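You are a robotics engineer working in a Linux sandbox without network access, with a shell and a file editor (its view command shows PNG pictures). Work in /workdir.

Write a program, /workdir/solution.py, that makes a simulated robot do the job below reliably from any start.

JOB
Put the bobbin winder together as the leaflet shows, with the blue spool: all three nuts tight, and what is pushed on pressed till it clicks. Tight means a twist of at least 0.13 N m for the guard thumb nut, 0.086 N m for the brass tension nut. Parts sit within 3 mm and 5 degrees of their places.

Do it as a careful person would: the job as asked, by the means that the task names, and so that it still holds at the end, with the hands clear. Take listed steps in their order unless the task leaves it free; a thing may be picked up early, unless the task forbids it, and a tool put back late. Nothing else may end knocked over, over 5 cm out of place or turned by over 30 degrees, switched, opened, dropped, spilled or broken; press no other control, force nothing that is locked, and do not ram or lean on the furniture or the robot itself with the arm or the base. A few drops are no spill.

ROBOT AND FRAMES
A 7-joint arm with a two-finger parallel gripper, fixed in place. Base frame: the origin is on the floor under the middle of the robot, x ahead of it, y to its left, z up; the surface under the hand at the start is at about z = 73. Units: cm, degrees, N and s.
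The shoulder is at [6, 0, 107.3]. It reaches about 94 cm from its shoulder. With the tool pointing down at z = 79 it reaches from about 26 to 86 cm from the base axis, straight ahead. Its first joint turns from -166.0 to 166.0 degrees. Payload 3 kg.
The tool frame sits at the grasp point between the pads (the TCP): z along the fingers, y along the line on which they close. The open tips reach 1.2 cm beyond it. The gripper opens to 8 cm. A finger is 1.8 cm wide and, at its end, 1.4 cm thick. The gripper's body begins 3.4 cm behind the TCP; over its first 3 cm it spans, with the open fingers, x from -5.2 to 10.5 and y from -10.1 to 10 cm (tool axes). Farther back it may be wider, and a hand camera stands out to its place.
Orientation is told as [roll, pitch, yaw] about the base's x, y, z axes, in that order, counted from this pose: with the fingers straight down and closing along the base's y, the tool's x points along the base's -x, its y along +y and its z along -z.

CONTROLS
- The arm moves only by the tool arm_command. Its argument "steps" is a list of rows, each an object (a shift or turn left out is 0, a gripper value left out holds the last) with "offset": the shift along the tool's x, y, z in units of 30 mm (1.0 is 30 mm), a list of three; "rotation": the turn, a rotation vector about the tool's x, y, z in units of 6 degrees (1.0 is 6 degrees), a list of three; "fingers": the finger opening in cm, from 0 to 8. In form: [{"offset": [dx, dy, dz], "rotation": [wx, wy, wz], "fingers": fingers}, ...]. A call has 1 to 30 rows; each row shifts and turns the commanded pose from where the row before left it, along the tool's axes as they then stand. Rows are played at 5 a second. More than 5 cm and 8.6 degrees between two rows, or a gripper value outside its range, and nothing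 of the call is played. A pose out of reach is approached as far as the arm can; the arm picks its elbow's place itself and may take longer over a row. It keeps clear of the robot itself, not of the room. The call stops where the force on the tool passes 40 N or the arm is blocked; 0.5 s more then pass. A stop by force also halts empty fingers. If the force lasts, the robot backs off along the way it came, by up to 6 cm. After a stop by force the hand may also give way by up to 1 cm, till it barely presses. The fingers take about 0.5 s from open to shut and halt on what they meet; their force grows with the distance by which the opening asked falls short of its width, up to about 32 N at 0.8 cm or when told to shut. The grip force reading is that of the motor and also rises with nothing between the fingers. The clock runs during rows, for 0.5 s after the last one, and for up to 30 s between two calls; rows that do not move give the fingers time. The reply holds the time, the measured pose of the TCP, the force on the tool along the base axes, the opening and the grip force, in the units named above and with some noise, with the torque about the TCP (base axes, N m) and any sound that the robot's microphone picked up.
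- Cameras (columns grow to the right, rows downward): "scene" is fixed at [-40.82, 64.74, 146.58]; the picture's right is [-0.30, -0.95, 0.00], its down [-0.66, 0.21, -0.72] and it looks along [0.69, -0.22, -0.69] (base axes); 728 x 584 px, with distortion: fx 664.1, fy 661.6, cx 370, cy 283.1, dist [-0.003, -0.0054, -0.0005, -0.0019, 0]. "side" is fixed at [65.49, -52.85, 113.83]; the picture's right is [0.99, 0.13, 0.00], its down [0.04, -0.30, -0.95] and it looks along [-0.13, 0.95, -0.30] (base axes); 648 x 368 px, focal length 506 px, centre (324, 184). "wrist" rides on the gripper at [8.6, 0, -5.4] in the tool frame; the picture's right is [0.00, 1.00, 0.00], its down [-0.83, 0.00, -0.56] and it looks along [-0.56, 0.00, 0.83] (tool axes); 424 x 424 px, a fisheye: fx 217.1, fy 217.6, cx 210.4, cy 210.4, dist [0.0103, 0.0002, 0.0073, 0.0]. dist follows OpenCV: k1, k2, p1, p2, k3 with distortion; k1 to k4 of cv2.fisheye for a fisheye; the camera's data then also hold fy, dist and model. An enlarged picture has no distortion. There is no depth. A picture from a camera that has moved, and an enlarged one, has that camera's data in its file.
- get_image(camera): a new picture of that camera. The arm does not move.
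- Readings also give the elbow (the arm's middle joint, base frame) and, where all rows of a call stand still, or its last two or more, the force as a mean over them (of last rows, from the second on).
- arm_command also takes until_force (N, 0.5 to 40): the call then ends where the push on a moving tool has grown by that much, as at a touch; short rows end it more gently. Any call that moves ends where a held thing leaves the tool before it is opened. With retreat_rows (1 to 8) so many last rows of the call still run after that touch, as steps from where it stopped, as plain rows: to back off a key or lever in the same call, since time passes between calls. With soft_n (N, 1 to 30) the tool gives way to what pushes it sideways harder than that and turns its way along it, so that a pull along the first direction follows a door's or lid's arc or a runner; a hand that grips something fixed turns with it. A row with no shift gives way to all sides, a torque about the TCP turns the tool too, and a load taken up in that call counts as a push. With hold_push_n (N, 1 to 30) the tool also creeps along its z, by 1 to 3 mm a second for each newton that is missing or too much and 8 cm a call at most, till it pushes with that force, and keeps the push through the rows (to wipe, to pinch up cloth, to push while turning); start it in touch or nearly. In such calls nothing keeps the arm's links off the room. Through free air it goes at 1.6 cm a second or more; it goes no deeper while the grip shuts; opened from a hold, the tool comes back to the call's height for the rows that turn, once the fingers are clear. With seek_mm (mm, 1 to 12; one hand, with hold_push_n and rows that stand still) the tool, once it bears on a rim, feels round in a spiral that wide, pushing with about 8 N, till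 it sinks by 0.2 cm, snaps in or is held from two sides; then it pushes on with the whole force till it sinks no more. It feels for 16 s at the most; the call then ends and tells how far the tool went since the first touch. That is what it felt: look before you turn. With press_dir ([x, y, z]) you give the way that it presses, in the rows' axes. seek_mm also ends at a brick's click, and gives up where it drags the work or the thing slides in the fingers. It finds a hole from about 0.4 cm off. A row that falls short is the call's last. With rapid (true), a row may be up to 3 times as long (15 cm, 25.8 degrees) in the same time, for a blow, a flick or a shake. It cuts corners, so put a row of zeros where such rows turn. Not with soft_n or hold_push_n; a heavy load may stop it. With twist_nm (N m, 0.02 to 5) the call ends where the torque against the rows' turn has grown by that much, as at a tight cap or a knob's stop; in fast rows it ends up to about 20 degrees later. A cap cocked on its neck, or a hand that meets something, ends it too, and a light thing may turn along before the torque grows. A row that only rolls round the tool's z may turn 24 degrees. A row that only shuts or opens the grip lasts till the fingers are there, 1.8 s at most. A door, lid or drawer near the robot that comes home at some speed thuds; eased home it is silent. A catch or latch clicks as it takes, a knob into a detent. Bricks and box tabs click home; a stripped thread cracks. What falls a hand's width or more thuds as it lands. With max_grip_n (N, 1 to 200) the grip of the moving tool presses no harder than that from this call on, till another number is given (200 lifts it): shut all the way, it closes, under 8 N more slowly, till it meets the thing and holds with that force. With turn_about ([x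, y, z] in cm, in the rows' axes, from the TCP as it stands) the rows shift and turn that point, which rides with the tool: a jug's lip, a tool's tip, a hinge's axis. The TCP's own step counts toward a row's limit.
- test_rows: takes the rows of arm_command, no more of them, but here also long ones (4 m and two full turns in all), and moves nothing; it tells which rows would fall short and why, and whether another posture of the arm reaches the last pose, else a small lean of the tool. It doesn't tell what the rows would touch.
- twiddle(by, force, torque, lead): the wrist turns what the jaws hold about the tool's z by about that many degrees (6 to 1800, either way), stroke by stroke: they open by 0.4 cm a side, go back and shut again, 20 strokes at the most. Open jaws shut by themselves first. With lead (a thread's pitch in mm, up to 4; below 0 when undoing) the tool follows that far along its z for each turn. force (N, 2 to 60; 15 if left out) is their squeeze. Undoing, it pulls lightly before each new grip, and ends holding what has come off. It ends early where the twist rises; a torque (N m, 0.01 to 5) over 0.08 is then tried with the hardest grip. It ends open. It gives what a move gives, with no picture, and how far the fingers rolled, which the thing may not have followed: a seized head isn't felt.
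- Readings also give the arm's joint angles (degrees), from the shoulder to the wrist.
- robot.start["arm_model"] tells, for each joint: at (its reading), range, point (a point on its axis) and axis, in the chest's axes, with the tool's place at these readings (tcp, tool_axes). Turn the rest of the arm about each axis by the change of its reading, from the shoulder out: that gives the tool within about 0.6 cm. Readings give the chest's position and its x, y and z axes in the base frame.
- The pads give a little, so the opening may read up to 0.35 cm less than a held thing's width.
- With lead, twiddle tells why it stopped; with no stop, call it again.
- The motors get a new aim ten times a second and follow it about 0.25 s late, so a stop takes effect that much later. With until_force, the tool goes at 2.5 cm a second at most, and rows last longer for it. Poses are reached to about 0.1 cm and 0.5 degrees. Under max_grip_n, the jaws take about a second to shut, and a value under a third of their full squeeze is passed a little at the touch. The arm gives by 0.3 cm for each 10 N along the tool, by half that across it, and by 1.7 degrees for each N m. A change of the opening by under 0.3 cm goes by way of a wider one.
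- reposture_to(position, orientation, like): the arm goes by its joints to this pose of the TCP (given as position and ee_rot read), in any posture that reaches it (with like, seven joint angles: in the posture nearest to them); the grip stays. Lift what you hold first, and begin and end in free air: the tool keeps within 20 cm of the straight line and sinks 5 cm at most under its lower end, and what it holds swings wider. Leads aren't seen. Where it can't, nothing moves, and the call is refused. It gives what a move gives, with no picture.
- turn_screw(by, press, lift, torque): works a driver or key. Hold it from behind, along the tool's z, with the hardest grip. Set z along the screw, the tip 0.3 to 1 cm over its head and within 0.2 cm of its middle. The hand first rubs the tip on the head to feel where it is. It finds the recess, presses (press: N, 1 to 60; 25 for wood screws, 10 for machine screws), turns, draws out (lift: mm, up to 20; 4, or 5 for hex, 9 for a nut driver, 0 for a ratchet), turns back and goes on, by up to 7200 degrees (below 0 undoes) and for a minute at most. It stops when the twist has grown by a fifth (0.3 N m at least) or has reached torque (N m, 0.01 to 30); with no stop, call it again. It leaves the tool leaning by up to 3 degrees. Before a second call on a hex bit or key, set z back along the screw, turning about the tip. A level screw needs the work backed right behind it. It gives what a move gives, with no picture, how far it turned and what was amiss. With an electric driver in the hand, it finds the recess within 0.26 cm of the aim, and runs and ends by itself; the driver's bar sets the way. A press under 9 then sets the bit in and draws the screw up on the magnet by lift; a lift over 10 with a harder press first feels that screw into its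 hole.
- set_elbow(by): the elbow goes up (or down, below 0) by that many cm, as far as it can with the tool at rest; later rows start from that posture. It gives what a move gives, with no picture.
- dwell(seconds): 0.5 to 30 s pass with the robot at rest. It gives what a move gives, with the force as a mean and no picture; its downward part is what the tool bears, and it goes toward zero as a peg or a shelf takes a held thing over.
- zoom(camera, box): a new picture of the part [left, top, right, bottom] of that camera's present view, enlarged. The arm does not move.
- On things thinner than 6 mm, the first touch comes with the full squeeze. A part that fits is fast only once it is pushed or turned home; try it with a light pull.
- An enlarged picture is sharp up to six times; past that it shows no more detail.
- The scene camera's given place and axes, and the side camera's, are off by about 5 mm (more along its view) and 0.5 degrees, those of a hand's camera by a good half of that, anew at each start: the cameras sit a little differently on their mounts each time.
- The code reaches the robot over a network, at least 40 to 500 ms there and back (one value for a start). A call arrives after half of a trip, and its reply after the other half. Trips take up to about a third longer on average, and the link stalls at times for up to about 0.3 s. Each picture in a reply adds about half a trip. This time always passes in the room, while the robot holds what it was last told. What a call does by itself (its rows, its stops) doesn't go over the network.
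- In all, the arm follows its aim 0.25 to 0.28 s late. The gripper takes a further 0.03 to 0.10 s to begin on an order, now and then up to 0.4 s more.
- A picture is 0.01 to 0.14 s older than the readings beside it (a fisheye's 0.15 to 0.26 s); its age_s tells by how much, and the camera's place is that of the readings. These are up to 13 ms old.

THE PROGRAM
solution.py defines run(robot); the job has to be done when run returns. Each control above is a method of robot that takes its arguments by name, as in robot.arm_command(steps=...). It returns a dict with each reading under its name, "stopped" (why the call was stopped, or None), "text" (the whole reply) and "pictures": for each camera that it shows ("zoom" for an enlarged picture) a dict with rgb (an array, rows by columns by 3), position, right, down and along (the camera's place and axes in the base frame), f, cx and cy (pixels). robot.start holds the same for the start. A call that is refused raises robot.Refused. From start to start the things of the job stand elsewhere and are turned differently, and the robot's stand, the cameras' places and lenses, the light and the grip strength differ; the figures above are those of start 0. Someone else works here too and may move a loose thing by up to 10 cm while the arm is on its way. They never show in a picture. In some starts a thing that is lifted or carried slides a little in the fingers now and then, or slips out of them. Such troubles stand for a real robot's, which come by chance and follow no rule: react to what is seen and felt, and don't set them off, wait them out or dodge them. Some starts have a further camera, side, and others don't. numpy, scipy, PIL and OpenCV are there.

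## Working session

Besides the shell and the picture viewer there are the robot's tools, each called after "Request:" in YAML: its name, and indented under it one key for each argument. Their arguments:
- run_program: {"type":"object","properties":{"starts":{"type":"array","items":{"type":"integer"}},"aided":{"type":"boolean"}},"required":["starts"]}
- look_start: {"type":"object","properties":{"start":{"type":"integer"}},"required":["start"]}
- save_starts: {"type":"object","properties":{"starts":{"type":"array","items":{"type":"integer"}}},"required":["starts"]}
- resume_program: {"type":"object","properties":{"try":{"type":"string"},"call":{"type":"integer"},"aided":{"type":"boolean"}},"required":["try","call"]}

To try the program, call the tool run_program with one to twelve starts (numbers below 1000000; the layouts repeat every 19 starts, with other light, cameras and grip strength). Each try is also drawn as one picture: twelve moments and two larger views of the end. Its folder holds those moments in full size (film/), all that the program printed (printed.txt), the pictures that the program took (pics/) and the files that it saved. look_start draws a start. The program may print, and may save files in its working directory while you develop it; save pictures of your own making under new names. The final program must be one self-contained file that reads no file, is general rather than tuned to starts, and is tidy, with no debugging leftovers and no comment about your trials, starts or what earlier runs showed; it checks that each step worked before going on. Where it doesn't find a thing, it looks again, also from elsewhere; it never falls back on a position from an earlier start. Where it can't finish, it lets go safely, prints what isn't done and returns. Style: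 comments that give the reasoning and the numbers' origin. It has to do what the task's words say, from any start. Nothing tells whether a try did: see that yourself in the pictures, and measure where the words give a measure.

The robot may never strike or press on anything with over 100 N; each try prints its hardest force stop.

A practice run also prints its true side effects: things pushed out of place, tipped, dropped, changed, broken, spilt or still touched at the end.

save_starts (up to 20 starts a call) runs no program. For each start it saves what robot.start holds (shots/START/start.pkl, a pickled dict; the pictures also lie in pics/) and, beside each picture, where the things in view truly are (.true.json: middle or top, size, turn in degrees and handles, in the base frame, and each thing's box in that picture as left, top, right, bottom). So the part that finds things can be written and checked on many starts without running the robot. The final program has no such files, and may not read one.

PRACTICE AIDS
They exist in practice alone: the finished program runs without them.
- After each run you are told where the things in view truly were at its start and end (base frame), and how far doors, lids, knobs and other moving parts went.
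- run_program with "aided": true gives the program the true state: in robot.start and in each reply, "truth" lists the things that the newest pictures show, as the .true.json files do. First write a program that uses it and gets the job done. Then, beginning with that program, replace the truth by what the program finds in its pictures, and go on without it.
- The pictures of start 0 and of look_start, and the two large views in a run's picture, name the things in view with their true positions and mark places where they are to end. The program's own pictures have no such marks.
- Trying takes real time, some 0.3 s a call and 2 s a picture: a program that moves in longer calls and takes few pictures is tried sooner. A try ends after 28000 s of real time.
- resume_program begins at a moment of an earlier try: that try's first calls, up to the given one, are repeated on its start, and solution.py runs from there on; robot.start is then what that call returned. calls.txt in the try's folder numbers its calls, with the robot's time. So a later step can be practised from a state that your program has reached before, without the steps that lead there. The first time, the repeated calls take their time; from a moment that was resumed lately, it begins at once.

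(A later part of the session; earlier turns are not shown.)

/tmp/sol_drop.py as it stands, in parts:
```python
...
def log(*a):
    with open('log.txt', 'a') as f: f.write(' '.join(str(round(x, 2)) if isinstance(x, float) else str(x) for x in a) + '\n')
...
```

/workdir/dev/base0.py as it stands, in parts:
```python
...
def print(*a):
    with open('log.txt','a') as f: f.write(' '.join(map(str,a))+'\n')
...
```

Request:
run_program:
  starts: [233,234,235,236,237,238,239,240,241,242,243,244]

```text
start 233: the program ran to its end; ended at 1293 s after 771 calls; force stops 0; side effects: none; picture: runs/037_start233/film.png
truly, at the start (base frame, cm): bobbin winder body middle [53.6, 30.2, 77.1], turned -89.0 degrees; drive wheel middle [41.5, 19.5, 74.9], turned 22.0 degrees; wheel guard middle [61.7, 9.1, 74.7], turned 22.0 degrees; tension disc middle [40.9, 53.8, 74.8], turned -94.0 degrees; tension disc middle [41.3, 59.8, 74.8], turned -94.0 degrees; tension spring middle [66.3, 62.5, 74.5], turned -16.0 degrees; felt pad middle [51.1, 63.1, 74.8], turned -94.0 degrees; tall blue spool middle [65.9, 55.6, 76.4], turned -141.0 degrees; motor pulley middle [51.9, -11.5, 74.4], turned -176.0 degrees; guard thumb nut middle [62.5, -14.9, 73.6], turned -175.0 degrees; guard thumb nut middle [57.8, -1.9, 74.4], turned -58.0 degrees; empty bobbin middle [39.2, 34.6, 73.5], turned -35.0 degrees; speed knob middle [74.2, -8.0, 73.9], turned -131.0 degrees; thread guide post middle [62.8, -4.2, 74.4], turned -117.0 degrees; brass tension nut middle [59.5, 62.5, 74.4], turned 135.0 degrees; spool pin middle [50.4, 54.1, 78.6], turned -94.0 degrees
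truly, at the end (base frame, cm): bobbin winder body middle [53.5, 30.1, 77.1], turned -90.0 degrees; drive wheel middle [56.6, 24.0, 79.3], turned 67.0 degrees; wheel guard middle [56.6, 25.0, 78.1], turned -89.0 degrees; tension disc middle [49.3, 36.1, 78.2], turned -123.0 degrees; tension disc middle [49.3, 36.0, 78.6], turned -127.0 degrees; tension spring middle [49.3, 36.1, 79.5], turned -115.0 degrees; felt pad middle [56.6, 38.7, 79.7], turned -93.0 degrees; tall blue spool middle [56.6, 38.6, 82.5], turned -126.0 degrees; motor pulley middle [56.6, 27.6, 78.0], turned -114.0 degrees; guard thumb nut middle [56.6, 19.9, 79.7], turned 116.0 degrees; guard thumb nut middle [56.5, 30.1, 79.7], turned -30.0 degrees; empty bobbin middle [56.6, 24.0, 80.6], turned 26.0 degrees; speed knob middle [49.4, 22.6, 78.3], turned -115.0 degrees; thread guide post middle [49.1, 29.5, 79.7], turned 90.0 degrees; brass tension nut middle [49.3, 36.0, 80.8], turned 126.0 degrees; spool pin middle [56.6, 38.6, 81.9], turned -110.0 degrees
The bobbin winder is put together.

start 234: the program ran to its end; ended at 1375 s after 759 calls; force stops 0; side effects: none; picture: runs/037_start234/film.png
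truly, at the start (base frame, cm): bobbin winder body middle [52.5, 44.1, 77.1], turned -48.0 degrees; drive wheel middle [47.7, 28.2, 74.9], turned -170.0 degrees; wheel guard middle [83.7, 30.0, 74.5], turned 73.0 degrees; tension disc middle [28.5, 46.2, 74.8], turned -45.0 degrees; tension disc middle [24.3, 50.4, 74.8], turned -45.0 degrees; tension spring middle [35.4, 62.2, 74.5], turned 49.0 degrees; felt pad middle [28.1, 60.0, 74.8], turned -45.0 degrees; tall blue spool middle [33.1, 48.6, 76.4], turned 55.0 degrees; motor pulley middle [58.8, 25.1, 73.6], turned 75.0 degrees; guard thumb nut middle [59.1, 13.1, 74.4], turned 178.0 degrees; guard thumb nut middle [67.3, 44.6, 73.6], turned 24.0 degrees; empty bobbin middle [60.5, 17.9, 74.3], turned -125.0 degrees; speed knob middle [87.3, 9.5, 74.7], turned -141.0 degrees; thread guide post middle [75.2, 9.2, 74.4], turned -176.0 degrees; brass tension nut middle [18.3, 47.3, 73.6], turned -157.0 degrees; spool pin middle [34.5, 53.6, 78.6], turned -45.0 degrees
truly, at the end (base frame, cm): bobbin winder body middle [52.4, 43.8, 77.1], turned -49.0 degrees; drive wheel middle [58.6, 41.3, 79.3], turned -157.0 degrees; wheel guard middle [58.0, 42.0, 78.1], turned -48.0 degrees; tension disc middle [45.3, 45.6, 78.2], turned -145.0 degrees; tension disc middle [45.3, 45.5, 78.6], turned -79.0 degrees; tension spring middle [45.3, 45.6, 79.5], turned 33.0 degrees; felt pad middle [49.0, 52.3, 79.7], turned -63.0 degrees; tall blue spool middle [49.1, 52.2, 82.5], turned 52.0 degrees; motor pulley middle [56.3, 44.0, 78.0], turned 132.0 degrees; guard thumb nut middle [61.4, 38.2, 79.7], turned 169.0 degrees; guard thumb nut middle [54.6, 45.8, 79.7], turned 19.0 degrees; empty bobbin middle [58.6, 41.3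, 80.6], turned -98.0 degrees; speed knob middle [54.2, 35.4, 78.3], turned -69.0 degrees; thread guide post middle [49.4, 40.5, 79.7], turned 130.0 degrees; brass tension nut middle [45.3, 45.6, 80.8], turned -138.0 degrees; spool pin middle [49.0, 52.3, 81.9], turned -48.0 degrees
The bobbin winder is put together.

start 235: the program ran to its end; ended at 1744 s after 889 calls; force stops 0; side effects: none; picture: runs/037_start235/film.png
truly, at the start (base frame, cm): bobbin winder body middle [38.2, 39.5, 77.1], turned 31.0 degrees; drive wheel middle [68.6, 29.3, 75.7], turned -156.0 degrees; wheel guard middle [78.3, 9.9, 73.9], turned 43.0 degrees; tension disc middle [14.7, 52.3, 74.8], turned -45.0 degrees; tension disc middle [10.4, 56.6, 74.8], turned -45.0 degrees; tension spring middle [37.1, 81.2, 73.7], turned 1.0 degrees; felt pad middle [14.3, 66.1, 74.8], turned -45.0 degrees; tall blue spool middle [35.8, 72.5, 74.7], turned 138.0 degrees; motor pulley middle [58.9, 20.6, 74.4], turned 159.0 degrees; guard thumb nut middle [56.4, 30.0, 74.4], turned 131.0 degrees; guard thumb nut middle [63.4, -1.3, 73.6], turned 74.0 degrees; empty bobbin middle [61.4, 33.2, 74.3], turned -29.0 degrees; speed knob middle [75.1, 23.9, 74.7], turned -112.0 degrees; thread guide post middle [55.8, 37.1, 74.4], turned -89.0 degrees; brass tension nut middle [17.5, 69.7, 74.4], turned 40.0 degrees; spool pin middle [20.7, 59.8, 78.6], turned -45.0 degrees
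truly, at the end (base frame, cm): bobbin winder body middle [38.2, 39.4, 77.1], turned 32.0 degrees; drive wheel middle [41.7, 45.2, 79.3], turned -140.0 degrees; wheel guard middle [41.0, 44.7, 78.1], turned 32.0 degrees; tension disc middle [35.2, 32.7, 78.6], turned -103.0 degrees; tension spring middle [35.3, 32.8, 79.5], turned 99.0 degrees; felt pad middle [29.4, 37.6, 79.7], turned -57.0 degrees; tall blue spool middle [29.4, 37.6, 82.5], turned 64.0 degrees; motor pulley middle [38.7, 43.3, 78.0], turned 131.0 degrees; guard thumb nut middle [36.6, 42.0, 79.7], turned 115.0 degrees; guard thumb nut middle [45.3, 47.3, 79.7], turned 88.0 degrees; empty bobbin middle [41.7, 45.2, 80.6], turned -27.0 degrees; speed knob middle [46.7, 39.8, 78.3], turned -65.0 degrees; thread guide post middle [40.9, 35.9, 79.7], turned -149.0 degrees; brass tension nut middle [35.3, 32.7, 80.8], turned 60.0 degrees; spool pin middle [29.3, 37.5, 81.9], turned -58.0 degrees; spool cap middle [29.3, 37.6, 85.9], turned 82.0 degrees
An attempt at the speed knob failed: the speed knob lies otherwise than it seemed to.
An attempt at the tension disc failed: the tension disc cannot be brought to its place as it is held.
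An attempt at the spring failed: the spring lies otherwise than it seemed to.
An attempt at the blue spool failed: the blue spool cannot be brought to its place as it is held.
The bobbin winder is put together.

start 236: the program ran to its end; ended at 2018 s after 1098 calls; force stops 0; side effects: none; picture: runs/037_start236/film.png
truly, at the start (base frame, cm): bobbin winder body middle [43.0, 42.2, 77.1], turned -136.0 degrees; drive wheel middle [47.8, 24.6, 75.7], turned 62.0 degrees; wheel guard middle [84.0, 25.7, 73.9], turned 64.0 degrees; tension disc middle [14.6, 53.5, 74.8], turned -45.0 degrees; tension disc middle [10.3, 57.7, 74.8], turned -45.0 degrees; tension spring middle [22.9, 36.7, 73.7], turned -53.0 degrees; felt pad middle [14.1, 67.3, 74.8], turned -45.0 degrees; tall blue spool middle [33.1, 67.8, 76.4], turned 20.0 degrees; motor pulley middle [21.2, 46.9, 73.6], turned 45.0 degrees; guard thumb nut middle [24.0, 43.9, 73.6], turned -100.0 degrees; guard thumb nut middle [33.9, 56.2, 73.6], turned -117.0 degrees; empty bobbin middle [73.3, 43.0, 73.5], turned 81.0 degrees; speed knob middle [69.2, 16.4, 74.7], turned 65.0 degrees; thread guide post middle [55.0, 31.3, 74.4], turned -174.0 degrees; brass tension nut middle [-2.4, 68.8, 74.4], turned -9.0 degrees; spool pin middle [20.5, 61.0, 78.6], turned -45.0 degrees
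truly, at the end (base frame, cm): bobbin winder body middle [43.0, 42.0, 77.1], turned -136.0 degrees; drive wheel middle [40.6, 35.7, 79.3], turned 75.0 degrees; wheel guard middle [41.3, 36.3, 78.1], turned -136.0 degrees; tension disc middle [44.5, 49.2, 78.2], turned -79.0 degrees; tension disc middle [44.4, 49.1, 78.6], turned -91.0 degrees; tension spring middle [44.4, 49.2, 79.5], turned 5.0 degrees; felt pad middle [51.2, 45.7, 79.7], turned -76.0 degrees; tall blue spool middle [51.2, 45.8, 82.5], turned -122.0 degrees; motor pulley middle [43.2, 38.1, 78.0], turned -22.0 degrees; guard thumb nut middle [37.6, 32.8, 79.7], turned -148.0 degrees; guard thumb nut middle [45.0, 39.9, 79.7], turned -162.0 degrees; empty bobbin middle [40.6, 35.7, 80.6], turned 168.0 degrees; speed knob middle [34.6, 39.9, 78.3], turned 93.0 degrees; thread guide post middle [39.5, 44.9, 79.7], turned 44.0 degrees; brass tension nut middle [44.4, 49.2, 80.8], turned -62.0 degrees; spool pin middle [51.2, 45.7, 81.9], turned 12.0 degrees
An attempt at the guide post failed: the guide post cannot be brought to its place as it is held.
An attempt at the spool pin failed: the spool pin slipped out.
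An attempt at the spool pin failed: there is no way to take the spool pin as it lies.
An attempt at the spool pin failed: there is no way to take the spool pin as it lies.
An attempt at the spool pin failed: there is no way to take the spool pin as it lies.
An attempt at the spool pin failed: there is no way to take the spool pin as it lies.
An attempt at the spool pin failed: the spool pin slipped out.
An attempt at the blue spool failed: the blue spool slipped out.
The bobbin winder is put together.

start 237: the program ran to its end; ended at 1543 s after 847 calls; force stops 0; side effects: none; picture: runs/037_start237/film.png
truly, at the start (base frame, cm): bobbin winder body middle [49.7, 44.2, 77.1], turned 49.0 degrees; drive wheel middle [85.1, 16.8, 75.7], turned -161.0 degrees; wheel guard middle [75.7, 7.6, 74.7], turned -99.0 degrees; tension disc middle [28.5, 53.2, 74.8], turned -45.0 degrees; tension disc middle [24.3, 57.5, 74.8], turned -45.0 degrees; tension spring middle [20.2, 67.0, 74.5], turned 95.0 degrees; felt pad middle [28.1, 67.0, 74.8], turned -45.0 degrees; tall blue spool middle [25.7, 74.7, 76.4], turned -112.0 degrees; motor pulley middle [72.7, 38.2, 74.4], turned -108.0 degrees; guard thumb nut middle [70.0, 28.6, 74.4], turned 97.0 degrees; guard thumb nut middle [66.4, 19.7, 74.4], turned 168.0 degrees; empty bobbin middle [51.5, 29.0, 73.5], turned -69.0 degrees; speed knob middle [63.3, 37.9, 73.9], turned 4.0 degrees; thread guide post middle [86.4, 29.0, 74.4], turned -44.0 degrees; brass tension nut middle [11.1, 78.5, 73.6], turned -44.0 degrees; spool pin middle [34.5, 60.7, 78.6], turned -45.0 degrees
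truly, at the end (base frame, cm): bobbin winder body middle [49.6, 44.3, 77.1], turned 49.0 degrees; drive wheel middle [51.3, 50.9, 79.3], turned -98.0 degrees; wheel guard middle [50.7, 50.2, 78.1], turned 49.0 degrees; tension disc middle [48.7, 37.1, 78.2], turned -77.0 degrees; tension disc middle [48.8, 37.1, 78.6], turned -102.0 degrees; tension spring middle [48.8, 37.1, 79.5], turned 67.0 degrees; felt pad middle [41.7, 40.0, 79.7], turned -58.0 degrees; tall blue spool middle [41.8, 39.9, 82.5], turned 41.0 degrees; motor pulley middle [49.0, 48.2, 78.0], turned -134.0 degrees; guard thumb nut middle [47.3, 46.3, 79.7], turned 82.0 degrees; guard thumb nut middle [54.0, 54.0, 79.7], turned 169.0 degrees; empty bobbin middle [51.3, 50.9, 80.6], turned -96.0 degrees; speed knob middle [57.7, 47.2, 78.3], turned -22.0 degrees; thread guide post middle [53.3, 41.7, 79.7], turned -131.0 degrees; brass tension nut middle [48.8, 37.0, 80.8], turned -124.0 degrees; spool pin middle [41.7, 39.9, 81.9], turned -57.0 degrees
An attempt at the thumb nut failed: the fingers missed the thumb nut.
An attempt at the blue spool failed: the blue spool slipped out.
An attempt at the blue spool failed: the blue spool cannot be brought to its place as it is held.
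The bobbin winder is put together.

start 238: the program ran to its end; ended at 1356 s after 757 calls; force stops 0; side effects: none; picture: runs/037_start238/film.png
truly, at the start (base frame, cm): bobbin winder body middle [44.2, 35.2, 77.1], turned -139.0 degrees; drive wheel middle [59.2, 15.0, 75.7], turned -102.0 degrees; wheel guard middle [83.8, 17.0, 74.4], turned -97.0 degrees; tension disc middle [19.9, 47.9, 74.8], turned -42.0 degrees; tension disc middle [15.5, 51.9, 74.8], turned -42.0 degrees; tension spring middle [30.4, 40.0, 73.7], turned -138.0 degrees; felt pad middle [19.0, 61.7, 74.8], turned -42.0 degrees; tall blue spool middle [2.9, 81.1, 75.6], turned -20.0 degrees; motor pulley middle [71.5, 12.7, 74.4], turned 96.0 degrees; guard thumb nut middle [29.0, 44.6, 73.6], turned 95.0 degrees; guard thumb nut middle [71.6, 29.6, 74.4], turned 32.0 degrees; empty bobbin middle [48.9, 24.3, 74.3], turned 114.0 degrees; speed knob middle [78.8, 2.9, 73.9], turned 156.0 degrees; thread guide post middle [66.3, 6.3, 74.4], turned -11.0 degrees; brass tension nut middle [30.8, 63.2, 74.4], turned -38.0 degrees; spool pin middle [25.6, 55.6, 78.6], turned -42.0 degrees
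truly, at the end (base frame, cm): bobbin winder body middle [44.1, 35.1, 77.1], turned -139.0 degrees; drive wheel middle [41.5, 28.9, 79.3], turned -76.0 degrees; wheel guard middle [42.3, 29.5, 78.1], turned -138.0 degrees; tension disc middle [45.8, 42.2, 78.2], turned -63.0 degrees; tension disc middle [45.9, 42.2, 78.6], turned -91.0 degrees; tension spring middle [45.9, 42.2, 79.5], turned -155.0 degrees; felt pad middle [52.5, 38.4, 79.7], turned -76.0 degrees; tall blue spool middle [52.5, 38.5, 82.5], turned -69.0 degrees; motor pulley middle [44.2, 31.2, 78.0], turned 76.0 degrees; guard thumb nut middle [46.1, 32.8, 79.7], turned 41.0 degrees; guard thumb nut middle [38.4, 26.1, 79.7], turned 11.0 degrees; empty bobbin middle [41.5, 28.9, 80.6], turned 142.0 degrees; speed knob middle [35.7, 33.3, 78.3], turned -163.0 degrees; thread guide post middle [40.8, 38.1, 79.7], turned 42.0 degrees; brass tension nut middle [45.9, 42.2, 80.8], turned -81.0 degrees; spool pin middle [52.5, 38.5, 81.9], turned -78.0 degrees
The bobbin winder is put together.

start 239: the program ran to its end; ended at 1456 s after 858 calls; force stops 0; side effects: none; picture: runs/037_start239/film.png
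truly, at the start (base frame, cm): bobbin winder body middle [60.1, 44.0, 77.1], turned 121.0 degrees; drive wheel middle [59.7, 18.1, 74.9], turned 13.0 degrees; wheel guard middle [89.2, 26.0, 74.7], turned 81.0 degrees; tension disc middle [35.6, 46.2, 74.8], turned -45.0 degrees; tension disc middle [31.3, 50.4, 74.8], turned -45.0 degrees; tension spring middle [24.5, 48.9, 73.7], turned -46.0 degrees; felt pad middle [35.2, 60.0, 74.8], turned -45.0 degrees; tall blue spool middle [41.0, 36.0, 75.6], turned 23.0 degrees; motor pulley middle [44.7, 31.7, 73.6], turned 93.0 degrees; guard thumb nut middle [74.7, 34.6, 73.6], turned 108.0 degrees; guard thumb nut middle [53.0, 24.8, 73.6], turned 53.0 degrees; empty bobbin middle [93.8, -0.6, 73.5], turned 91.0 degrees; speed knob middle [74.2, 15.4, 74.7], turned 103.0 degrees; thread guide post middle [90.5, 13.2, 74.4], turned 30.0 degrees; brass tension nut middle [23.0, 63.9, 74.4], turned 120.0 degrees; spool pin middle [41.6, 53.6, 78.6], turned -45.0 degrees
truly, at the end (base frame, cm): bobbin winder body middle [60.1, 43.9, 77.1], turned 121.0 degrees; drive wheel middle [54.4, 47.6, 79.3], turned 44.0 degrees; wheel guard middle [54.9, 46.8, 78.1], turned 121.0 degrees; tension disc middle [66.8, 41.0, 78.2], turned -72.0 degrees; tension disc middle [66.8, 41.0, 78.6], turned -104.0 degrees; tension spring middle [66.8, 40.9, 79.5], turned -14.0 degrees; felt pad middle [61.8, 35.1, 79.7], turned -75.0 degrees; tall blue spool middle [61.9, 35.2, 82.5], turned 8.0 degrees; motor pulley middle [56.3, 44.5, 78.0], turned -129.0 degrees; guard thumb nut middle [57.5, 42.4, 79.7], turned 14.0 degrees; guard thumb nut middle [52.3, 51.2, 79.7], turned 53.0 degrees; empty bobbin middle [54.4, 47.6, 80.6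], turned 42.0 degrees; speed knob middle [59.9, 52.5, 78.3], turned 134.0 degrees; thread guide post middle [63.7, 46.7, 79.7], turned 121.0 degrees; brass tension nut middle [66.8, 40.9, 80.8], turned 48.0 degrees; spool pin middle [61.9, 35.1, 81.9], turned -74.0 degrees
An attempt at the wheel guard failed: the wheel guard cannot be brought to its place as it is held.
An attempt at the guide post failed: the guide post cannot be brought to its place as it is held.
An attempt at the spool cap failed: the spool cap is not where it was.
The bobbin winder is put together.

start 240: the program ran to its end; ended at 1309 s after 759 calls; force stops 0; side effects: none; picture: runs/037_start240/film.png
truly, at the start (base frame, cm): bobbin winder body middle [38.1, 40.2, 77.1], turned 158.0 degrees; drive wheel middle [71.0, 3.3, 74.9], turned -47.0 degrees; wheel guard middle [46.3, 11.1, 74.7], turned -14.0 degrees; tension disc middle [14.4, 46.2, 74.8], turned -45.0 degrees; tension disc middle [10.1, 50.4, 74.8], turned -45.0 degrees; tension spring middle [0.3, 54.9, 74.5], turned -50.0 degrees; felt pad middle [14.0, 60.0, 74.8], turned -45.0 degrees; tall blue spool middle [-7.3, 64.2, 75.6], turned -163.0 degrees; motor pulley middle [66.9, -1.4, 73.6], turned -14.0 degrees; guard thumb nut middle [83.0, 12.6, 73.6], turned -87.0 degrees; guard thumb nut middle [53.3, 24.5, 74.4], turned 99.0 degrees; empty bobbin middle [66.5, 10.5, 74.3], turned -99.0 degrees; speed knob middle [70.4, 21.6, 74.7], turned 18.0 degrees; thread guide post middle [65.2, 17.1, 74.4], turned -179.0 degrees; brass tension nut middle [0.6, 62.6, 74.4], turned 4.0 degrees; spool pin middle [20.4, 53.6, 78.6], turned -45.0 degrees
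truly, at the end (base frame, cm): bobbin winder body middle [38.0, 40.1, 77.1], turned 158.0 degrees; drive wheel middle [31.2, 39.5, 79.3], turned 5.0 degrees; wheel guard middle [32.1, 39.2, 78.1], turned 158.0 degrees; tension disc middle [45.1, 41.6, 78.2], turned -42.0 degrees; tension disc middle [45.1, 41.7, 78.6], turned -67.0 degrees; tension spring middle [45.1, 41.7, 79.5], turned -87.0 degrees; felt pad middle [44.8, 34.1, 79.7], turned -82.0 degrees; tall blue spool middle [44.8, 34.1, 82.5], turned 130.0 degrees; motor pulley middle [34.5, 38.2, 78.0], turned 98.0 degrees; guard thumb nut middle [27.4, 41.1, 79.7], turned -84.0 degrees; guard thumb nut middle [36.8, 37.3, 79.7], turned 94.0 degrees; empty bobbin middle [31.2, 39.5, 80.6], turned -47.0 degrees; speed knob middle [32.6, 46.8, 78.3], turned 72.0 degrees; thread guide post middle [39.2, 44.4, 79.7], turned -23.0 degrees; brass tension nut middle [45.1, 41.7, 80.8], turned -58.0 degrees; spool pin middle [44.8, 34.1, 81.9], turned -82.0 degrees
An attempt at the guide post failed: the guide post lies otherwise than it seemed to.
An attempt at the guide post failed: the guide post lies otherwise than it seemed to.
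The bobbin winder is put together.

start 241: the program ran to its end; ended at 1238 s after 745 calls; force stops 0; side effects: none; picture: runs/037_start241/film.png
truly, at the start (base frame, cm): bobbin winder body middle [39.2, 50.1, 77.1], turned -34.0 degrees; drive wheel middle [64.4, 15.4, 75.7], turned -72.0 degrees; wheel guard middle [52.3, 29.7, 74.7], turned -146.0 degrees; tension disc middle [14.4, 53.2, 74.8], turned -45.0 degrees; tension disc middle [10.1, 57.5, 74.8], turned -45.0 degrees; tension spring middle [35.0, 76.3, 73.7], turned 85.0 degrees; felt pad middle [14.0, 67.0, 74.8], turned -45.0 degrees; tall blue spool middle [1.6, 70.3, 76.4], turned 15.0 degrees; motor pulley middle [58.8, 23.3, 74.4], turned -121.0 degrees; guard thumb nut middle [78.5, 33.7, 73.6], turned 27.0 degrees; guard thumb nut middle [22.3, 46.2, 73.6], turned -88.0 degrees; empty bobbin middle [29.8, 34.1, 73.5], turned -61.0 degrees; speed knob middle [57.1, 9.8, 74.7], turned 121.0 degrees; thread guide post middle [54.0, 15.5, 74.4], turned -109.0 degrees; brass tension nut middle [-2.4, 74.6, 73.6], turned 2.0 degrees; spool pin middle [20.4, 60.7, 78.6], turned -45.0 degrees
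truly, at the end (base frame, cm): bobbin winder body middle [39.2, 50.0, 77.1], turned -33.0 degrees; drive wheel middle [45.9, 49.1, 79.3], turned -44.0 degrees; wheel guard middle [45.1, 49.6, 78.1], turned -33.0 degrees; tension disc middle [32.0, 49.8, 78.2], turned -52.0 degrees; tension disc middle [32.0, 49.8, 78.6], turned -78.0 degrees; tension spring middle [31.9, 49.8, 79.5], turned 128.0 degrees; felt pad middle [33.8, 57.2, 79.7], turned -63.0 degrees; tall blue spool middle [33.9, 57.2, 82.5], turned -4.0 degrees; motor pulley middle [43.0, 51.1, 78.0], turned -56.0 degrees; guard thumb nut middle [49.4, 46.9, 79.7], turned 40.0 degrees; guard thumb nut middle [40.9, 52.5, 79.7], turned -75.0 degrees; empty bobbin middle [45.9, 49.1, 80.6], turned -19.0 degrees; speed knob middle [43.2, 42.3, 78.3], turned 163.0 degrees; thread guide post middle [37.2, 45.9, 79.7], turned 145.0 degrees; brass tension nut middle [31.9, 49.8, 80.8], turned -58.0 degrees; spool pin middle [33.8, 57.2, 81.9], turned -49.0 degrees
An attempt at the drive wheel failed: the drive wheel is not where it was.
The bobbin winder is put together.

start 242: the program ran to its end; ended at 1172 s after 717 calls; force stops 0; side effects: none; picture: runs/037_start242/film.png
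truly, at the start (base frame, cm): bobbin winder body middle [58.4, 36.0, 77.1], turned -41.0 degrees; drive wheel middle [67.9, 5.1, 75.7], turned -29.0 degrees; wheel guard middle [53.5, 13.5, 74.4], turned 79.0 degrees; tension disc middle [31.0, 35.6, 74.8], turned -44.0 degrees; tension disc middle [26.7, 39.8, 74.8], turned -44.0 degrees; tension spring middle [39.7, 48.9, 74.5], turned 51.0 degrees; felt pad middle [30.4, 49.4, 74.8], turned -44.0 degrees; tall blue spool middle [26.0, 58.4, 76.4], turned 74.0 degrees; motor pulley middle [83.0, 31.8, 73.6], turned 166.0 degrees; guard thumb nut middle [43.3, 22.2, 73.6], turned -102.0 degrees; guard thumb nut middle [89.5, 14.6, 74.0], turned -70.0 degrees; empty bobbin middle [72.8, 20.0, 74.3], turned 120.0 degrees; speed knob middle [80.4, -12.5, 73.9], turned 31.0 degrees; thread guide post middle [85.6, -1.1, 75.4], turned -52.0 degrees; brass tension nut middle [47.1, 52.4, 74.4], turned -164.0 degrees; spool pin middle [36.9, 43.1, 78.6], turned -44.0 degrees
truly, at the end (base frame, cm): bobbin winder body middle [58.5, 35.8, 77.1], turned -41.0 degrees; drive wheel middle [65.0, 34.1, 79.3], turned 5.0 degrees; wheel guard middle [64.4, 34.8, 78.2], turned -40.0 degrees; tension disc middle [51.2, 36.5, 78.2], turned -18.0 degrees; tension disc middle [51.2, 36.5, 78.6], turned -20.0 degrees; tension spring middle [51.2, 36.6, 79.5], turned 25.0 degrees; felt pad middle [53.9, 43.7, 79.7], turned -53.0 degrees; tall blue spool middle [53.9, 43.8, 82.5], turned 49.0 degrees; motor pulley middle [62.3, 36.5, 78.0], turned 95.0 degrees; guard thumb nut middle [60.4, 38.1, 79.8], turned -49.0 degrees; guard thumb nut middle [68.1, 31.5, 79.8], turned -163.0 degrees; empty bobbin middle [65.0, 34.1,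 80.6], turned 125.0 degrees; speed knob middle [61.4, 27.8, 78.3], turned 95.0 degrees; thread guide post middle [55.9, 32.1, 79.7], turned -43.0 degrees; brass tension nut middle [51.2, 36.6, 80.8], turned 168.0 degrees; spool pin middle [54.0, 43.7, 81.9], turned -54.0 degrees
The bobbin winder is put together.

start 243: the program ran to its end; ended at 1698 s after 913 calls; force stops 0; side effects: none; picture: runs/037_start243/film.png
truly, at the start (base frame, cm): bobbin winder body middle [44.5, 57.0, 77.1], turned -52.0 degrees; drive wheel middle [73.6, 10.7, 74.9], turned 131.0 degrees; wheel guard middle [73.6, 36.1, 74.7], turned 31.0 degrees; tension disc middle [16.3, 57.5, 74.8], turned -49.0 degrees; tension disc middle [12.4, 62.0, 74.8], turned -49.0 degrees; tension spring middle [31.0, 51.4, 73.7], turned -138.0 degrees; felt pad middle [17.0, 71.2, 74.8], turned -49.0 degrees; tall blue spool middle [0.4, 70.7, 76.4], turned 103.0 degrees; motor pulley middle [37.3, 31.9, 73.6], turned 8.0 degrees; guard thumb nut middle [59.7, 24.2, 74.4], turned -150.0 degrees; guard thumb nut middle [38.6, 43.7, 73.6], turned 142.0 degrees; empty bobbin middle [64.7, 44.2, 74.0], turned -86.0 degrees; speed knob middle [66.7, 12.8, 74.4], turned -78.0 degrees; thread guide post middle [80.3, 28.3, 75.4], turned -134.0 degrees; brass tension nut middle [26.7, 82.7, 74.4], turned -171.0 degrees; spool pin middle [22.9, 64.4, 78.6], turned -49.0 degrees
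truly, at the end (base frame, cm): bobbin winder body middle [44.5, 56.9, 77.1], turned -52.0 degrees; drive wheel middle [50.7, 54.0, 79.3], turned 170.0 degrees; wheel guard middle [50.1, 54.8, 78.1], turned -51.0 degrees; tension disc middle [37.6, 59.1, 78.2], turned -43.0 degrees; tension disc middle [37.6, 59.0, 78.6], turned -71.0 degrees; tension spring middle [37.5, 59.0, 79.5], turned -87.0 degrees; felt pad middle [41.7, 65.5, 79.7], turned -55.0 degrees; tall blue spool middle [41.6, 65.4, 82.5], turned 81.0 degrees; motor pulley middle [48.4, 56.8, 78.0], turned 76.0 degrees; guard thumb nut middle [53.2, 50.8, 79.7], turned -158.0 degrees; guard thumb nut middle [46.9, 58.8, 79.7], turned 142.0 degrees; empty bobbin middle [50.7, 54.0, 80.6], turned -19.0 degrees; speed knob middle [45.9, 48.4, 78.3], turned -112.0 degrees; thread guide post middle [41.3, 53.7, 79.7], turned -52.0 degrees; brass tension nut middle [37.5, 59.0, 80.8], turned -17.0 degrees; spool pin middle [41.6, 65.5, 81.9], turned -54.0 degrees
An attempt at the guide post failed: the guide post lies otherwise than it seemed to.
An attempt at the guide post failed: there is no way to take the guide post as it lies.
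The bobbin winder is put together.

start 244: the program ran to its end; ended at 1204 s after 738 calls; force stops 0; side effects: none; picture: runs/037_start244/film.png
truly, at the start (base frame, cm): bobbin winder body middle [32.4, 46.9, 77.1], turned -54.0 degrees; drive wheel middle [61.3, 15.2, 75.7], turned -165.0 degrees; wheel guard middle [56.4, 30.7, 74.7], turned 26.0 degrees; tension disc middle [5.4, 52.2, 74.8], turned -46.0 degrees; tension disc middle [1.2, 56.5, 74.8], turned -46.0 degrees; tension spring middle [10.6, 54.2, 74.5], turned 149.0 degrees; felt pad middle [5.2, 66.0, 74.8], turned -46.0 degrees; tall blue spool middle [12.7, 47.0, 75.6], turned 102.0 degrees; motor pulley middle [20.2, 36.1, 73.6], turned 142.0 degrees; guard thumb nut middle [77.3, 23.2, 73.6], turned 143.0 degrees; guard thumb nut middle [47.2, 3.5, 73.6], turned -106.0 degrees; empty bobbin middle [27.9, 31.9, 73.5], turned 28.0 degrees; speed knob middle [41.4, 20.7, 74.7], turned -49.0 degrees; thread guide post middle [47.2, 17.7, 74.4], turned 111.0 degrees; brass tension nut middle [16.2, 43.0, 73.6], turned 42.0 degrees; spool pin middle [11.5, 59.6, 78.6], turned -46.0 degrees
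truly, at the end (base frame, cm): bobbin winder body middle [32.3, 46.8, 77.1], turned -54.0 degrees; drive wheel middle [38.3, 43.8, 79.3], turned -128.0 degrees; wheel guard middle [37.8, 44.5, 78.1], turned -54.0 degrees; tension disc middle [25.4, 49.2, 78.2], turned -79.0 degrees; tension disc middle [25.5, 49.2, 78.6], turned -69.0 degrees; tension spring middle [25.4, 49.2, 79.5], turned 137.0 degrees; felt pad middle [29.7, 55.5, 79.7], turned -54.0 degrees; tall blue spool middle [29.6, 55.6, 82.5], turned 94.0 degrees; motor pulley middle [36.2, 46.6, 78.0], turned -153.0 degrees; guard thumb nut middle [40.8, 40.4, 79.7], turned 145.0 degrees; guard thumb nut middle [34.8, 48.6, 79.7], turned -58.0 degrees; empty bobbin middle [38.3, 43.8, 80.6], turned 80.0 degrees; speed knob middle [33.4, 38.3, 78.3], turned -13.0 degrees; thread guide post middle [29.0, 43.8, 79.7], turned 126.0 degrees; brass tension nut middle [25.4, 49.2, 80.8], turned -19.0 degrees; spool pin middle [29.7, 55.5, 81.9], turned -69.0 degrees
The bobbin winder is put together.
```

```bash
cd /workdir; ls runs/037_start242 runs/037_start242/film; awk '/^STEP 2 /{s=1} /^STEP 5 /{s=0} s' runs/036_start201/log.txt | grep "^TIGHTEN\|^SEAT\|^SLIDE\|^PUSH\|^MISS\|^STEP" | cut -c1-200; awk '/^STEP 3 /{s=1} /^STEP 5 /{s=0} s' runs/036_start201/log.txt | grep "^STROKE" | cut -c1-90; echo; awk '/^STEP 2 /{s=1} /^STEP 5 /{s=0} s' runs/035_start201/log.txt | grep "^TIGHTEN\|^SEAT\|^SLIDE\|^PUSH\|^MISS\|^STEP" | cut -c1-200;  awk '/^STEP 3 /{s=1} /^STEP 5 /{s=0} s' runs/035_start201/log.txt | grep "^STROKE" | cut -c1-90; python3 -c "
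from PIL import Image
print(Image.open('runs/037_start242/film.png').size)"
```

```text
runs/037_start242:
calls.txt
film
film.png
pics
printed.txt
solution.py

runs/037_start242/film:
00_0s.png
01_44s.png
02_84s.png
03_138s.png
04_209s.png
05_292s.png
06_366s.png
07_506s.png
08_701s.png
09_866s.png
10_1015s.png
11_1172s.png
STEP 2 wheel guard call 174 t 419.1 cpu 89.97
MISS [0.06 0.03 0.1 ]
SLIDE 0.06
SEAT wheel guard [ 0.06 -0.08  0.02] 0.24 0.85
STEP 3 thumb nut call 234 t 544.7 cpu 102.52
MISS [-0.03  0.06  0.17]
SLIDE 0.57
PUSH 4.0 0.56
TIGHTEN [0.09, 0.22, 0.24, 0.16]
SEAT thumb nut [-0.08  0.08  0.09] 0.0 0.88
STEP 4 thumb nut call 307 t 656.7 cpu 103.34
MISS [-0.05  0.04  0.  ]
SLIDE 0.55
PUSH 4.0 0.55
TIGHTEN [0.07, -0.03, 0.0, 0.04, 0.01, 0.04, 0.04, 0.03, 0.09, 0.06, 0.0, 0.08, 0.15, 0.17, 0.18, 0.29]
SEAT thumb nut [-0.05  0.09 -0.05] 0.0 0.86
STROKE 0.0 -101.11 0.46 [0.03, 0.02, 0.01] None
STROKE 291.11 -100.91 0.37 [-0.17, 0.17, 0.03] None
STROKE 582.03 -100.61 0.29 [0.02, -0.01, -0.02] None
STROKE 872.64 -100.71 0.21 [-0.18, 0.12, -0.03] None
STROKE 1163.36 -101.01 0.13 [0.0, -0.01, -0.02] None
STROKE 1454.37 -101.31 0.05 [-0.07, 0.08, -0.04] None
STROKE 1745.69 123.59 0.0 [-0.11, 0.02, 0.06] stopped in row 5: the torque grew by the amo
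STROKE 0.0 -100.84 0.45 [-0.03, 0.03, 0.01] None
STROKE 290.84 -100.44 0.37 [0.0, 0.0, -0.01] None
STROKE 581.27 -100.54 0.29 [-0.03, -0.04, -0.02] None
STROKE 871.81 -100.74 0.21 [0.04, -0.05, 0.02] None
STROKE 1162.54 -100.84 0.13 [-0.09, 0.01, 0.0] None
STROKE 1453.38 -100.84 0.05 [0.04, 0.03, -0.04] None
STROKE 1744.22 -100.64 0.0 [0.0, -0.08, 0.05] None
STROKE 2034.85 156.76 0.0 [-0.08, -0.07, 0.07] stopped in row 3: the torque grew by the am

STEP 2 wheel guard call 220 t 485.7 cpu 103.07
MISS [0.01 0.03 0.1 ]
SLIDE 0.03
SEAT wheel guard [-0.02  0.05 -0.05] -0.49 0.92
STEP 3 thumb nut call 282 t 616.3 cpu 113.31
MISS [-0.02  0.08  0.18]
SLIDE 0.56
PUSH 4.0 0.55
TIGHTEN [-0.02, 0.09, 0.1, 0.08, -0.01, 0.01, 0.11, 0.16, 0.27, 0.31]
SEAT thumb nut [ 0.03  0.07 -0.06] -0.0 0.88
STEP 4 thumb nut call 367 t 746.1 cpu 114.1
MISS [0.04 0.05 0.16]
SLIDE 1.02
PUSH 4.0 0.59
PUSH 4.0 0.59
TIGHTEN [0.02, 0.06, 0.14, 0.05, 0.03, -0.02, 0.17, 0.15, 0.27, 0.31]
SEAT thumb nut [-0.01  0.02 -0.07] 0.0 0.87
STROKE 0.0 -100.77 0.45 [0.09, -0.09, 0.0] None
STROKE 290.77 -100.67 0.37 [0.03, 0.07, -0.01] None
STROKE 581.44 -100.87 0.29 [0.02, 0.0, -0.03] None
STROKE 872.31 -100.97 0.21 [0.15, -0.15, -0.01] None
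STROKE 1163.29 -100.17 0.13 [-0.05, 0.21, 0.02] None
STROKE 1453.46 -101.07 0.05 [-0.03, 0.09, -0.01] None
STROKE 1744.53 -100.97 0.0 [0.01, 0.05, -0.01] None
STROKE 2035.5 66.53 0.0 [0.05, 0.06, 0.08] stopped in row 7: the torque grew by the amount
STROKE 0.0 -100.65 0.49 [-0.04, -0.02, 0.0] None
STROKE 290.65 -100.85 0.41 [-0.07, 0.06, -0.02] None
STROKE 581.49 -101.05 0.33 [0.06, 0.1, 0.0] None
STROKE 872.54 -100.75 0.25 [-0.04, 0.06, -0.02] None
STROKE 1163.28 -101.05 0.17 [0.04, -0.15, -0.02] None
STROKE 1454.33 -100.95 0.09 [0.2, -0.18, -0.02] None
STROKE 1745.28 -100.65 0.01 [-0.05, 0.13, 0.03] None
STROKE 2035.92 72.75 0.0 [0.0, -0.08, 0.06] stopped in row 7: the torque grew by the amoun
(1280, 1000)
```

View /workdir/runs/037_start242/film.png

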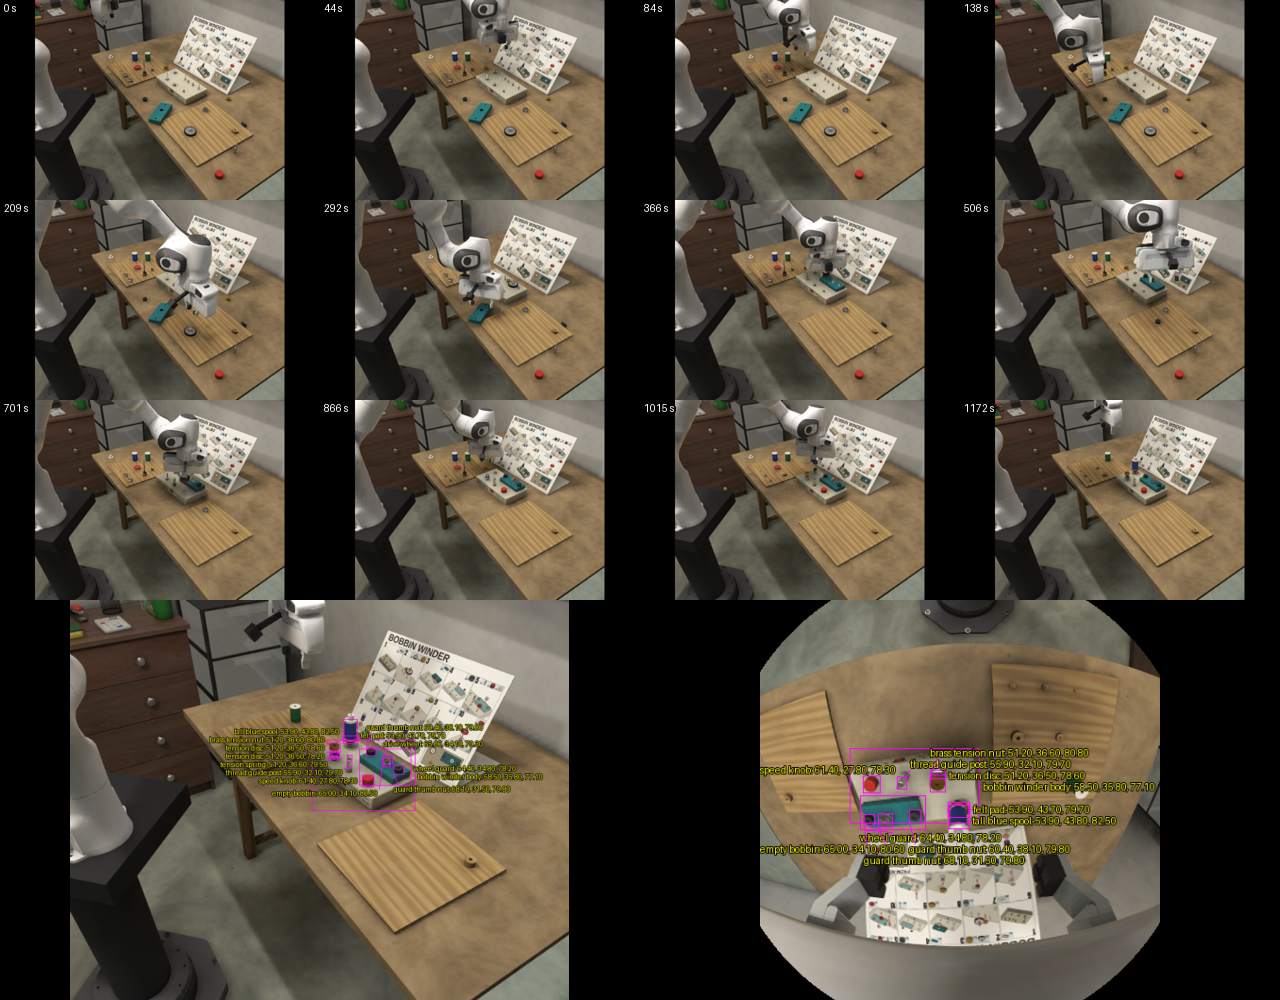

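```bash
cd /workdir; cat > /tmp/t9.py <<'EOF'
import glob,re
for f in sorted(glob.glob('/workdir/runs/03[0-6]_*/log.txt')+glob.glob('/workdir/runs/02[5-9]_*/log.txt')):
    out='';step=None;last=None;first=190
    for l in open(f):
        if l.startswith('STEP'): step=int(l.split()[1]);sl=None
        if step==2 and l.startswith(('SLIDE','PUSH')): out+=' '+l.split()[0][0]+l.split()[-1]
        if step==2 and l.startswith('SEAT'): out+=' '+re.sub(r'\s+',' ',l[17:].strip())
        if step in(3,4,11) and l.startswith('STROKE'): last=l.split()
        if step in(3,4,11) and l.startswith('TIGHTEN'):
            n=len(l.split(','));out+=' | %d'%(float(last[1])+190-float(last[2])+5*n)
    print(f[14:26],out)
EOF
python3 /tmp/t9.py; sed -n 1,34p src/d_things.py | cut -c1-150
```

```text
025_start108  | 2200 | 2190
025_start109 
025_start110  S0.11 [ 0.09 -0.03 -0.04] 0.45 0.91 | 2210 | 2183 | 2197
025_start111  S-0.0 [-0.02 0.03 -0.03] 0.01 0.92 | 2208 | 2194 | 2191
025_start112  S0.02 [-0.01 0.08 -0.02] 0.08 0.92 | 2192 | 2179 | 2188
025_start113  S-0.03 [-0.1 -0.01 0. ] -0.13 0.9 | 2191 | 2207
025_start114  S-0.02 [-0.07 0.06 -0.02] 0.11 0.91 | 2207 | 2206 | 2195
025_start115  S0.09 [ 0.06 -0.07 0.04] -0.23 0.91 | 2206 | 2197 | 2206
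026_start108 
027_start108 
028_start127  S-0.08 [-0.03 0.02 -0.07] -0.02 0.91 | 2205 | 2211
028_start128  S-0.04 [-0.04 0.04 -0.03] 0.0 0.87 | 2203 | 2208 | 2163
028_start129  S0.05 [-0.07 -0.04 -0.01] -0.16 0.86 | 2154 | 1837 | 2187
028_start130  S0.11 [ 0. 0.07 -0.01] -0.21 0.91 | 1854 | 2142 | 2095 | 2208
028_start131  S1.3 P0.15 [-0.03 0.08 -0.02] 0.11 0.89 | 2136 | 1815
028_start132  S0.04 [ 0.04 -0.04 -0.01] 0.1 0.93 | 2189 | 2209 | 2175
028_start133  S-0.0 [-0.04 0.02 -0.03] -0.06 0.93 | 2219 | 2224 | 2190
028_start134  S0.03 [-0.04 -0.06 -0.02] -0.06 0.89 | 2207 | 2205 | 2180
028_start135  S0.03 [ 0.03 -0.08 -0.02] -0.02 0.9 | 2179 | 2187 | 2175
028_start136  S-0.01 [-0.01 0.02 -0.05] -0.06 0.89 | 2187 | 2216 | 2190
028_start137  S-0.06 [-0.04 -0.03 -0.05] -0.36 0.91 | 2188 | 2272 | 2180
029_start5/l  S-0.03 [-0.01 -0.03 -0. ] -0.0 0.88
029_start6/l  S0.01 [-0. 0.03 -0.03] -0.0 0.92
029_start7/l  S-0.02 [ 0.06 -0.04 0.01] 0.01 0.9
030_start5/l  S2.71 P1.42 S0.02 [ 0.05 -0.08 0.02] -0.0 0.85
030_start9/l  S0.18 [-0.03 -0.04 -0.02] -0.0 0.87
031_start138  S-0.01 [ 0.02 -0.01 -0.03] -0.15 0.92 | 2208 | 2211 | 2208
031_start139  S-0.04 [-0. 0.06 -0.04] -0.05 0.89 | 2185 | 2185 | 2178
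031_start140  S-0.07 [ 0.03 0.04 -0.05] 0.16 0.81 | 2184 | 2197 | 2195
031_start141  S-0.02 [ 0.04 -0.01 -0.02] -0.31 0.9 | 2193 | 2217 | 2194
031_start142  S0.01 [ 0.05 0.06 -0.04] 0.08 0.91 | 2212 | 2215 | 2187
031_start143  S1.25 P0.13 [-0.05 0.04 0.06] 0.22 0.89 | 1822 | 1851 | 2174
031_start144 
031_start145  S-0.02 [-0.08 0.03 -0.03] 0.24 0.94 | 2210 | 2200 | 2166
031_start146  S-0.06 [ 0. -0.09 -0.05] 0.03 0.9 | 2207 | 2220 | 2188
031_start147  S0.06 [-0.04 0.08 0.03] -0.03 0.85 | 1876 | 2157 | 2206
032_start144 
033_start144  S0.02 [ 0.02 0.07 -0.03] 0.17 0.93 | 2209 | 2202
033_start148  S0.12 [0.02 0.06 0.02] 0.19 0.9 | 2200 | 2182 | 2212
033_start149  S1.2 P0.08 [-0.03 0.08 0.07] -0.18 0.89 | 2182 | 2198 | 2205
033_start150  S-0.04 [-0.02 0.02 -0.02] 0.28 0.94 | 2190 | 2201 | 2208
033_start151  S-0.1 [ 0.04 -0.03 -0.07] -0.18 0.92 | 2193 | 2278 | 2174
033_start152  S0.04 [-0.1 0.1 0.04] -0.02 0.9 | 2208 | 2220 | 2180
033_start153  S0.01 [-0.04 0.03 -0.03] 0.22 0.88 | 2201 | 2185 | 2183
033_start154  S0.03 [-0.02 -0.02 0. ] 0.23 0.91 | 2170 | 2205 | 2171
033_start155  S0.01 [-0.07 -0.01 -0.02] 0.05 0.89 | 2188 | 2212 | 2192
033_start156  S-0.05 [ 0.01 -0.02 -0.06] -0.07 0.91 | 2193 | 2213 | 2180
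033_start157  S0.08 [0.04 0.09 0.03] 0.25 0.89 | 2216 | 2181 | 2204
033_start158  S-0.01 [ 0.05 0.04 -0.01] 0.08 0.93 | 2216 | 2200 | 2219
034_start144  S0.03 [-0.03 -0.02 0.01] -0.12 0.89 | 2205 | 2201
034_start163  S0.12 [ 0.03 -0.02 0.11] -0.15 0.85 | 1832 | 2115 | 2099 | 2189
034_start182  S-0.05 [ 0.06 -0.06 -0.02] -0.24 0.91 | 2214 | 2204 | 2184
035_start144  S-0.01 [-0.01 0.02 -0.03] 0.1 0.88 | 2208 | 2199 | 2179
035_start201  S0.03 [-0.02 0.05 -0.05] -0.49 0.92 | 2208 | 2203 | 2190
035_start220  S-0.01 [-0.02 -0.02 -0.02] 0.24 0.84 | 2213 | 2191 | 2189
036_start201  S0.06 [ 0.06 -0.08 0.02] 0.24 0.85 | 1832 | 2148
# ----------------------------------------------------------------------------------------------
# The things. Their sizes were measured by fitting these shapes to enlarged wrist pictures.
# ----------------------------------------------------------------------------------------------

TABLE = 73.0                        # the table's height as the task gives it
BODY_SIZE, BODY_HEIGHT = (12.5, 7.0), 4.2

# Places on the body, from the middle of its top; x runs to the right as the leaflet's view from above has it.
SPOOL_BOSS, POST_BOSS, TENSION_STUD = (-8.5, 3.0), (0.5, -4.5), (-6.0, -4.2)
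PULLEY_PIN, WHEEL_PIN, KNOB_PIN = (2.5, 3.0), (6.07, 3.0), (7.5, -4.2)
GUARD_STUDS = (0.0, 3.0), (10.2, 3.0)


def stud(top):
    return (top - 0.1, 0.3), (top, 0.3, 0.2)


def pin(top):
    return (top - 0.25, 0.3), (top, 0.3, 0.12)


FITTINGS = dict(
    pieces=(lathe((1.3, 0.9), at=SPOOL_BOSS) + lathe((1.3, 0.9), at=POST_BOSS)
            + lathe(*stud(3.0), at=GUARD_STUDS[0]) + lathe(*stud(3.0), at=GUARD_STUDS[1])
            + lathe((0.2, 0.465), *pin(1.33), at=PULLEY_PIN) + lathe((0.2, 0.57), *pin(1.77), at=WHEEL_PIN)
            + lathe((0.2, 0.59), *pin(1.33), at=KNOB_PIN) + lathe((0.78, 0.9), *stud(4.0), at=TENSION_STUD)),
    holes=[(*SPOOL_BOSS, 1.3, 0.445, 1), (*POST_BOSS, 1.3, 0.445, 1)])
SWITCH = (1.5, -7.25, -2.5, -1.0, 1.1, 0.25)        # on the front wall; the hand has to keep off it
BODY = Shape(**FITTINGS, boxes=[(0, 0, -BODY_HEIGHT, 0, *BODY_SIZE), SWITCH])
# The case's edges are rounded, so exact fits go by the fittings alone.
BODY_TOP = Shape(**FITTINGS, spacing=0.12)

PULLEY = Shape(lathe((1.2, 1.0)), holes=bore(0.33, 0, 1.2))
WHEEL = Shape(lathe((1.0, 2.45), (2.6, 0.7), *pin(3.9)), holes=[(0, 0, 1.0, 2.1, 1)])
```

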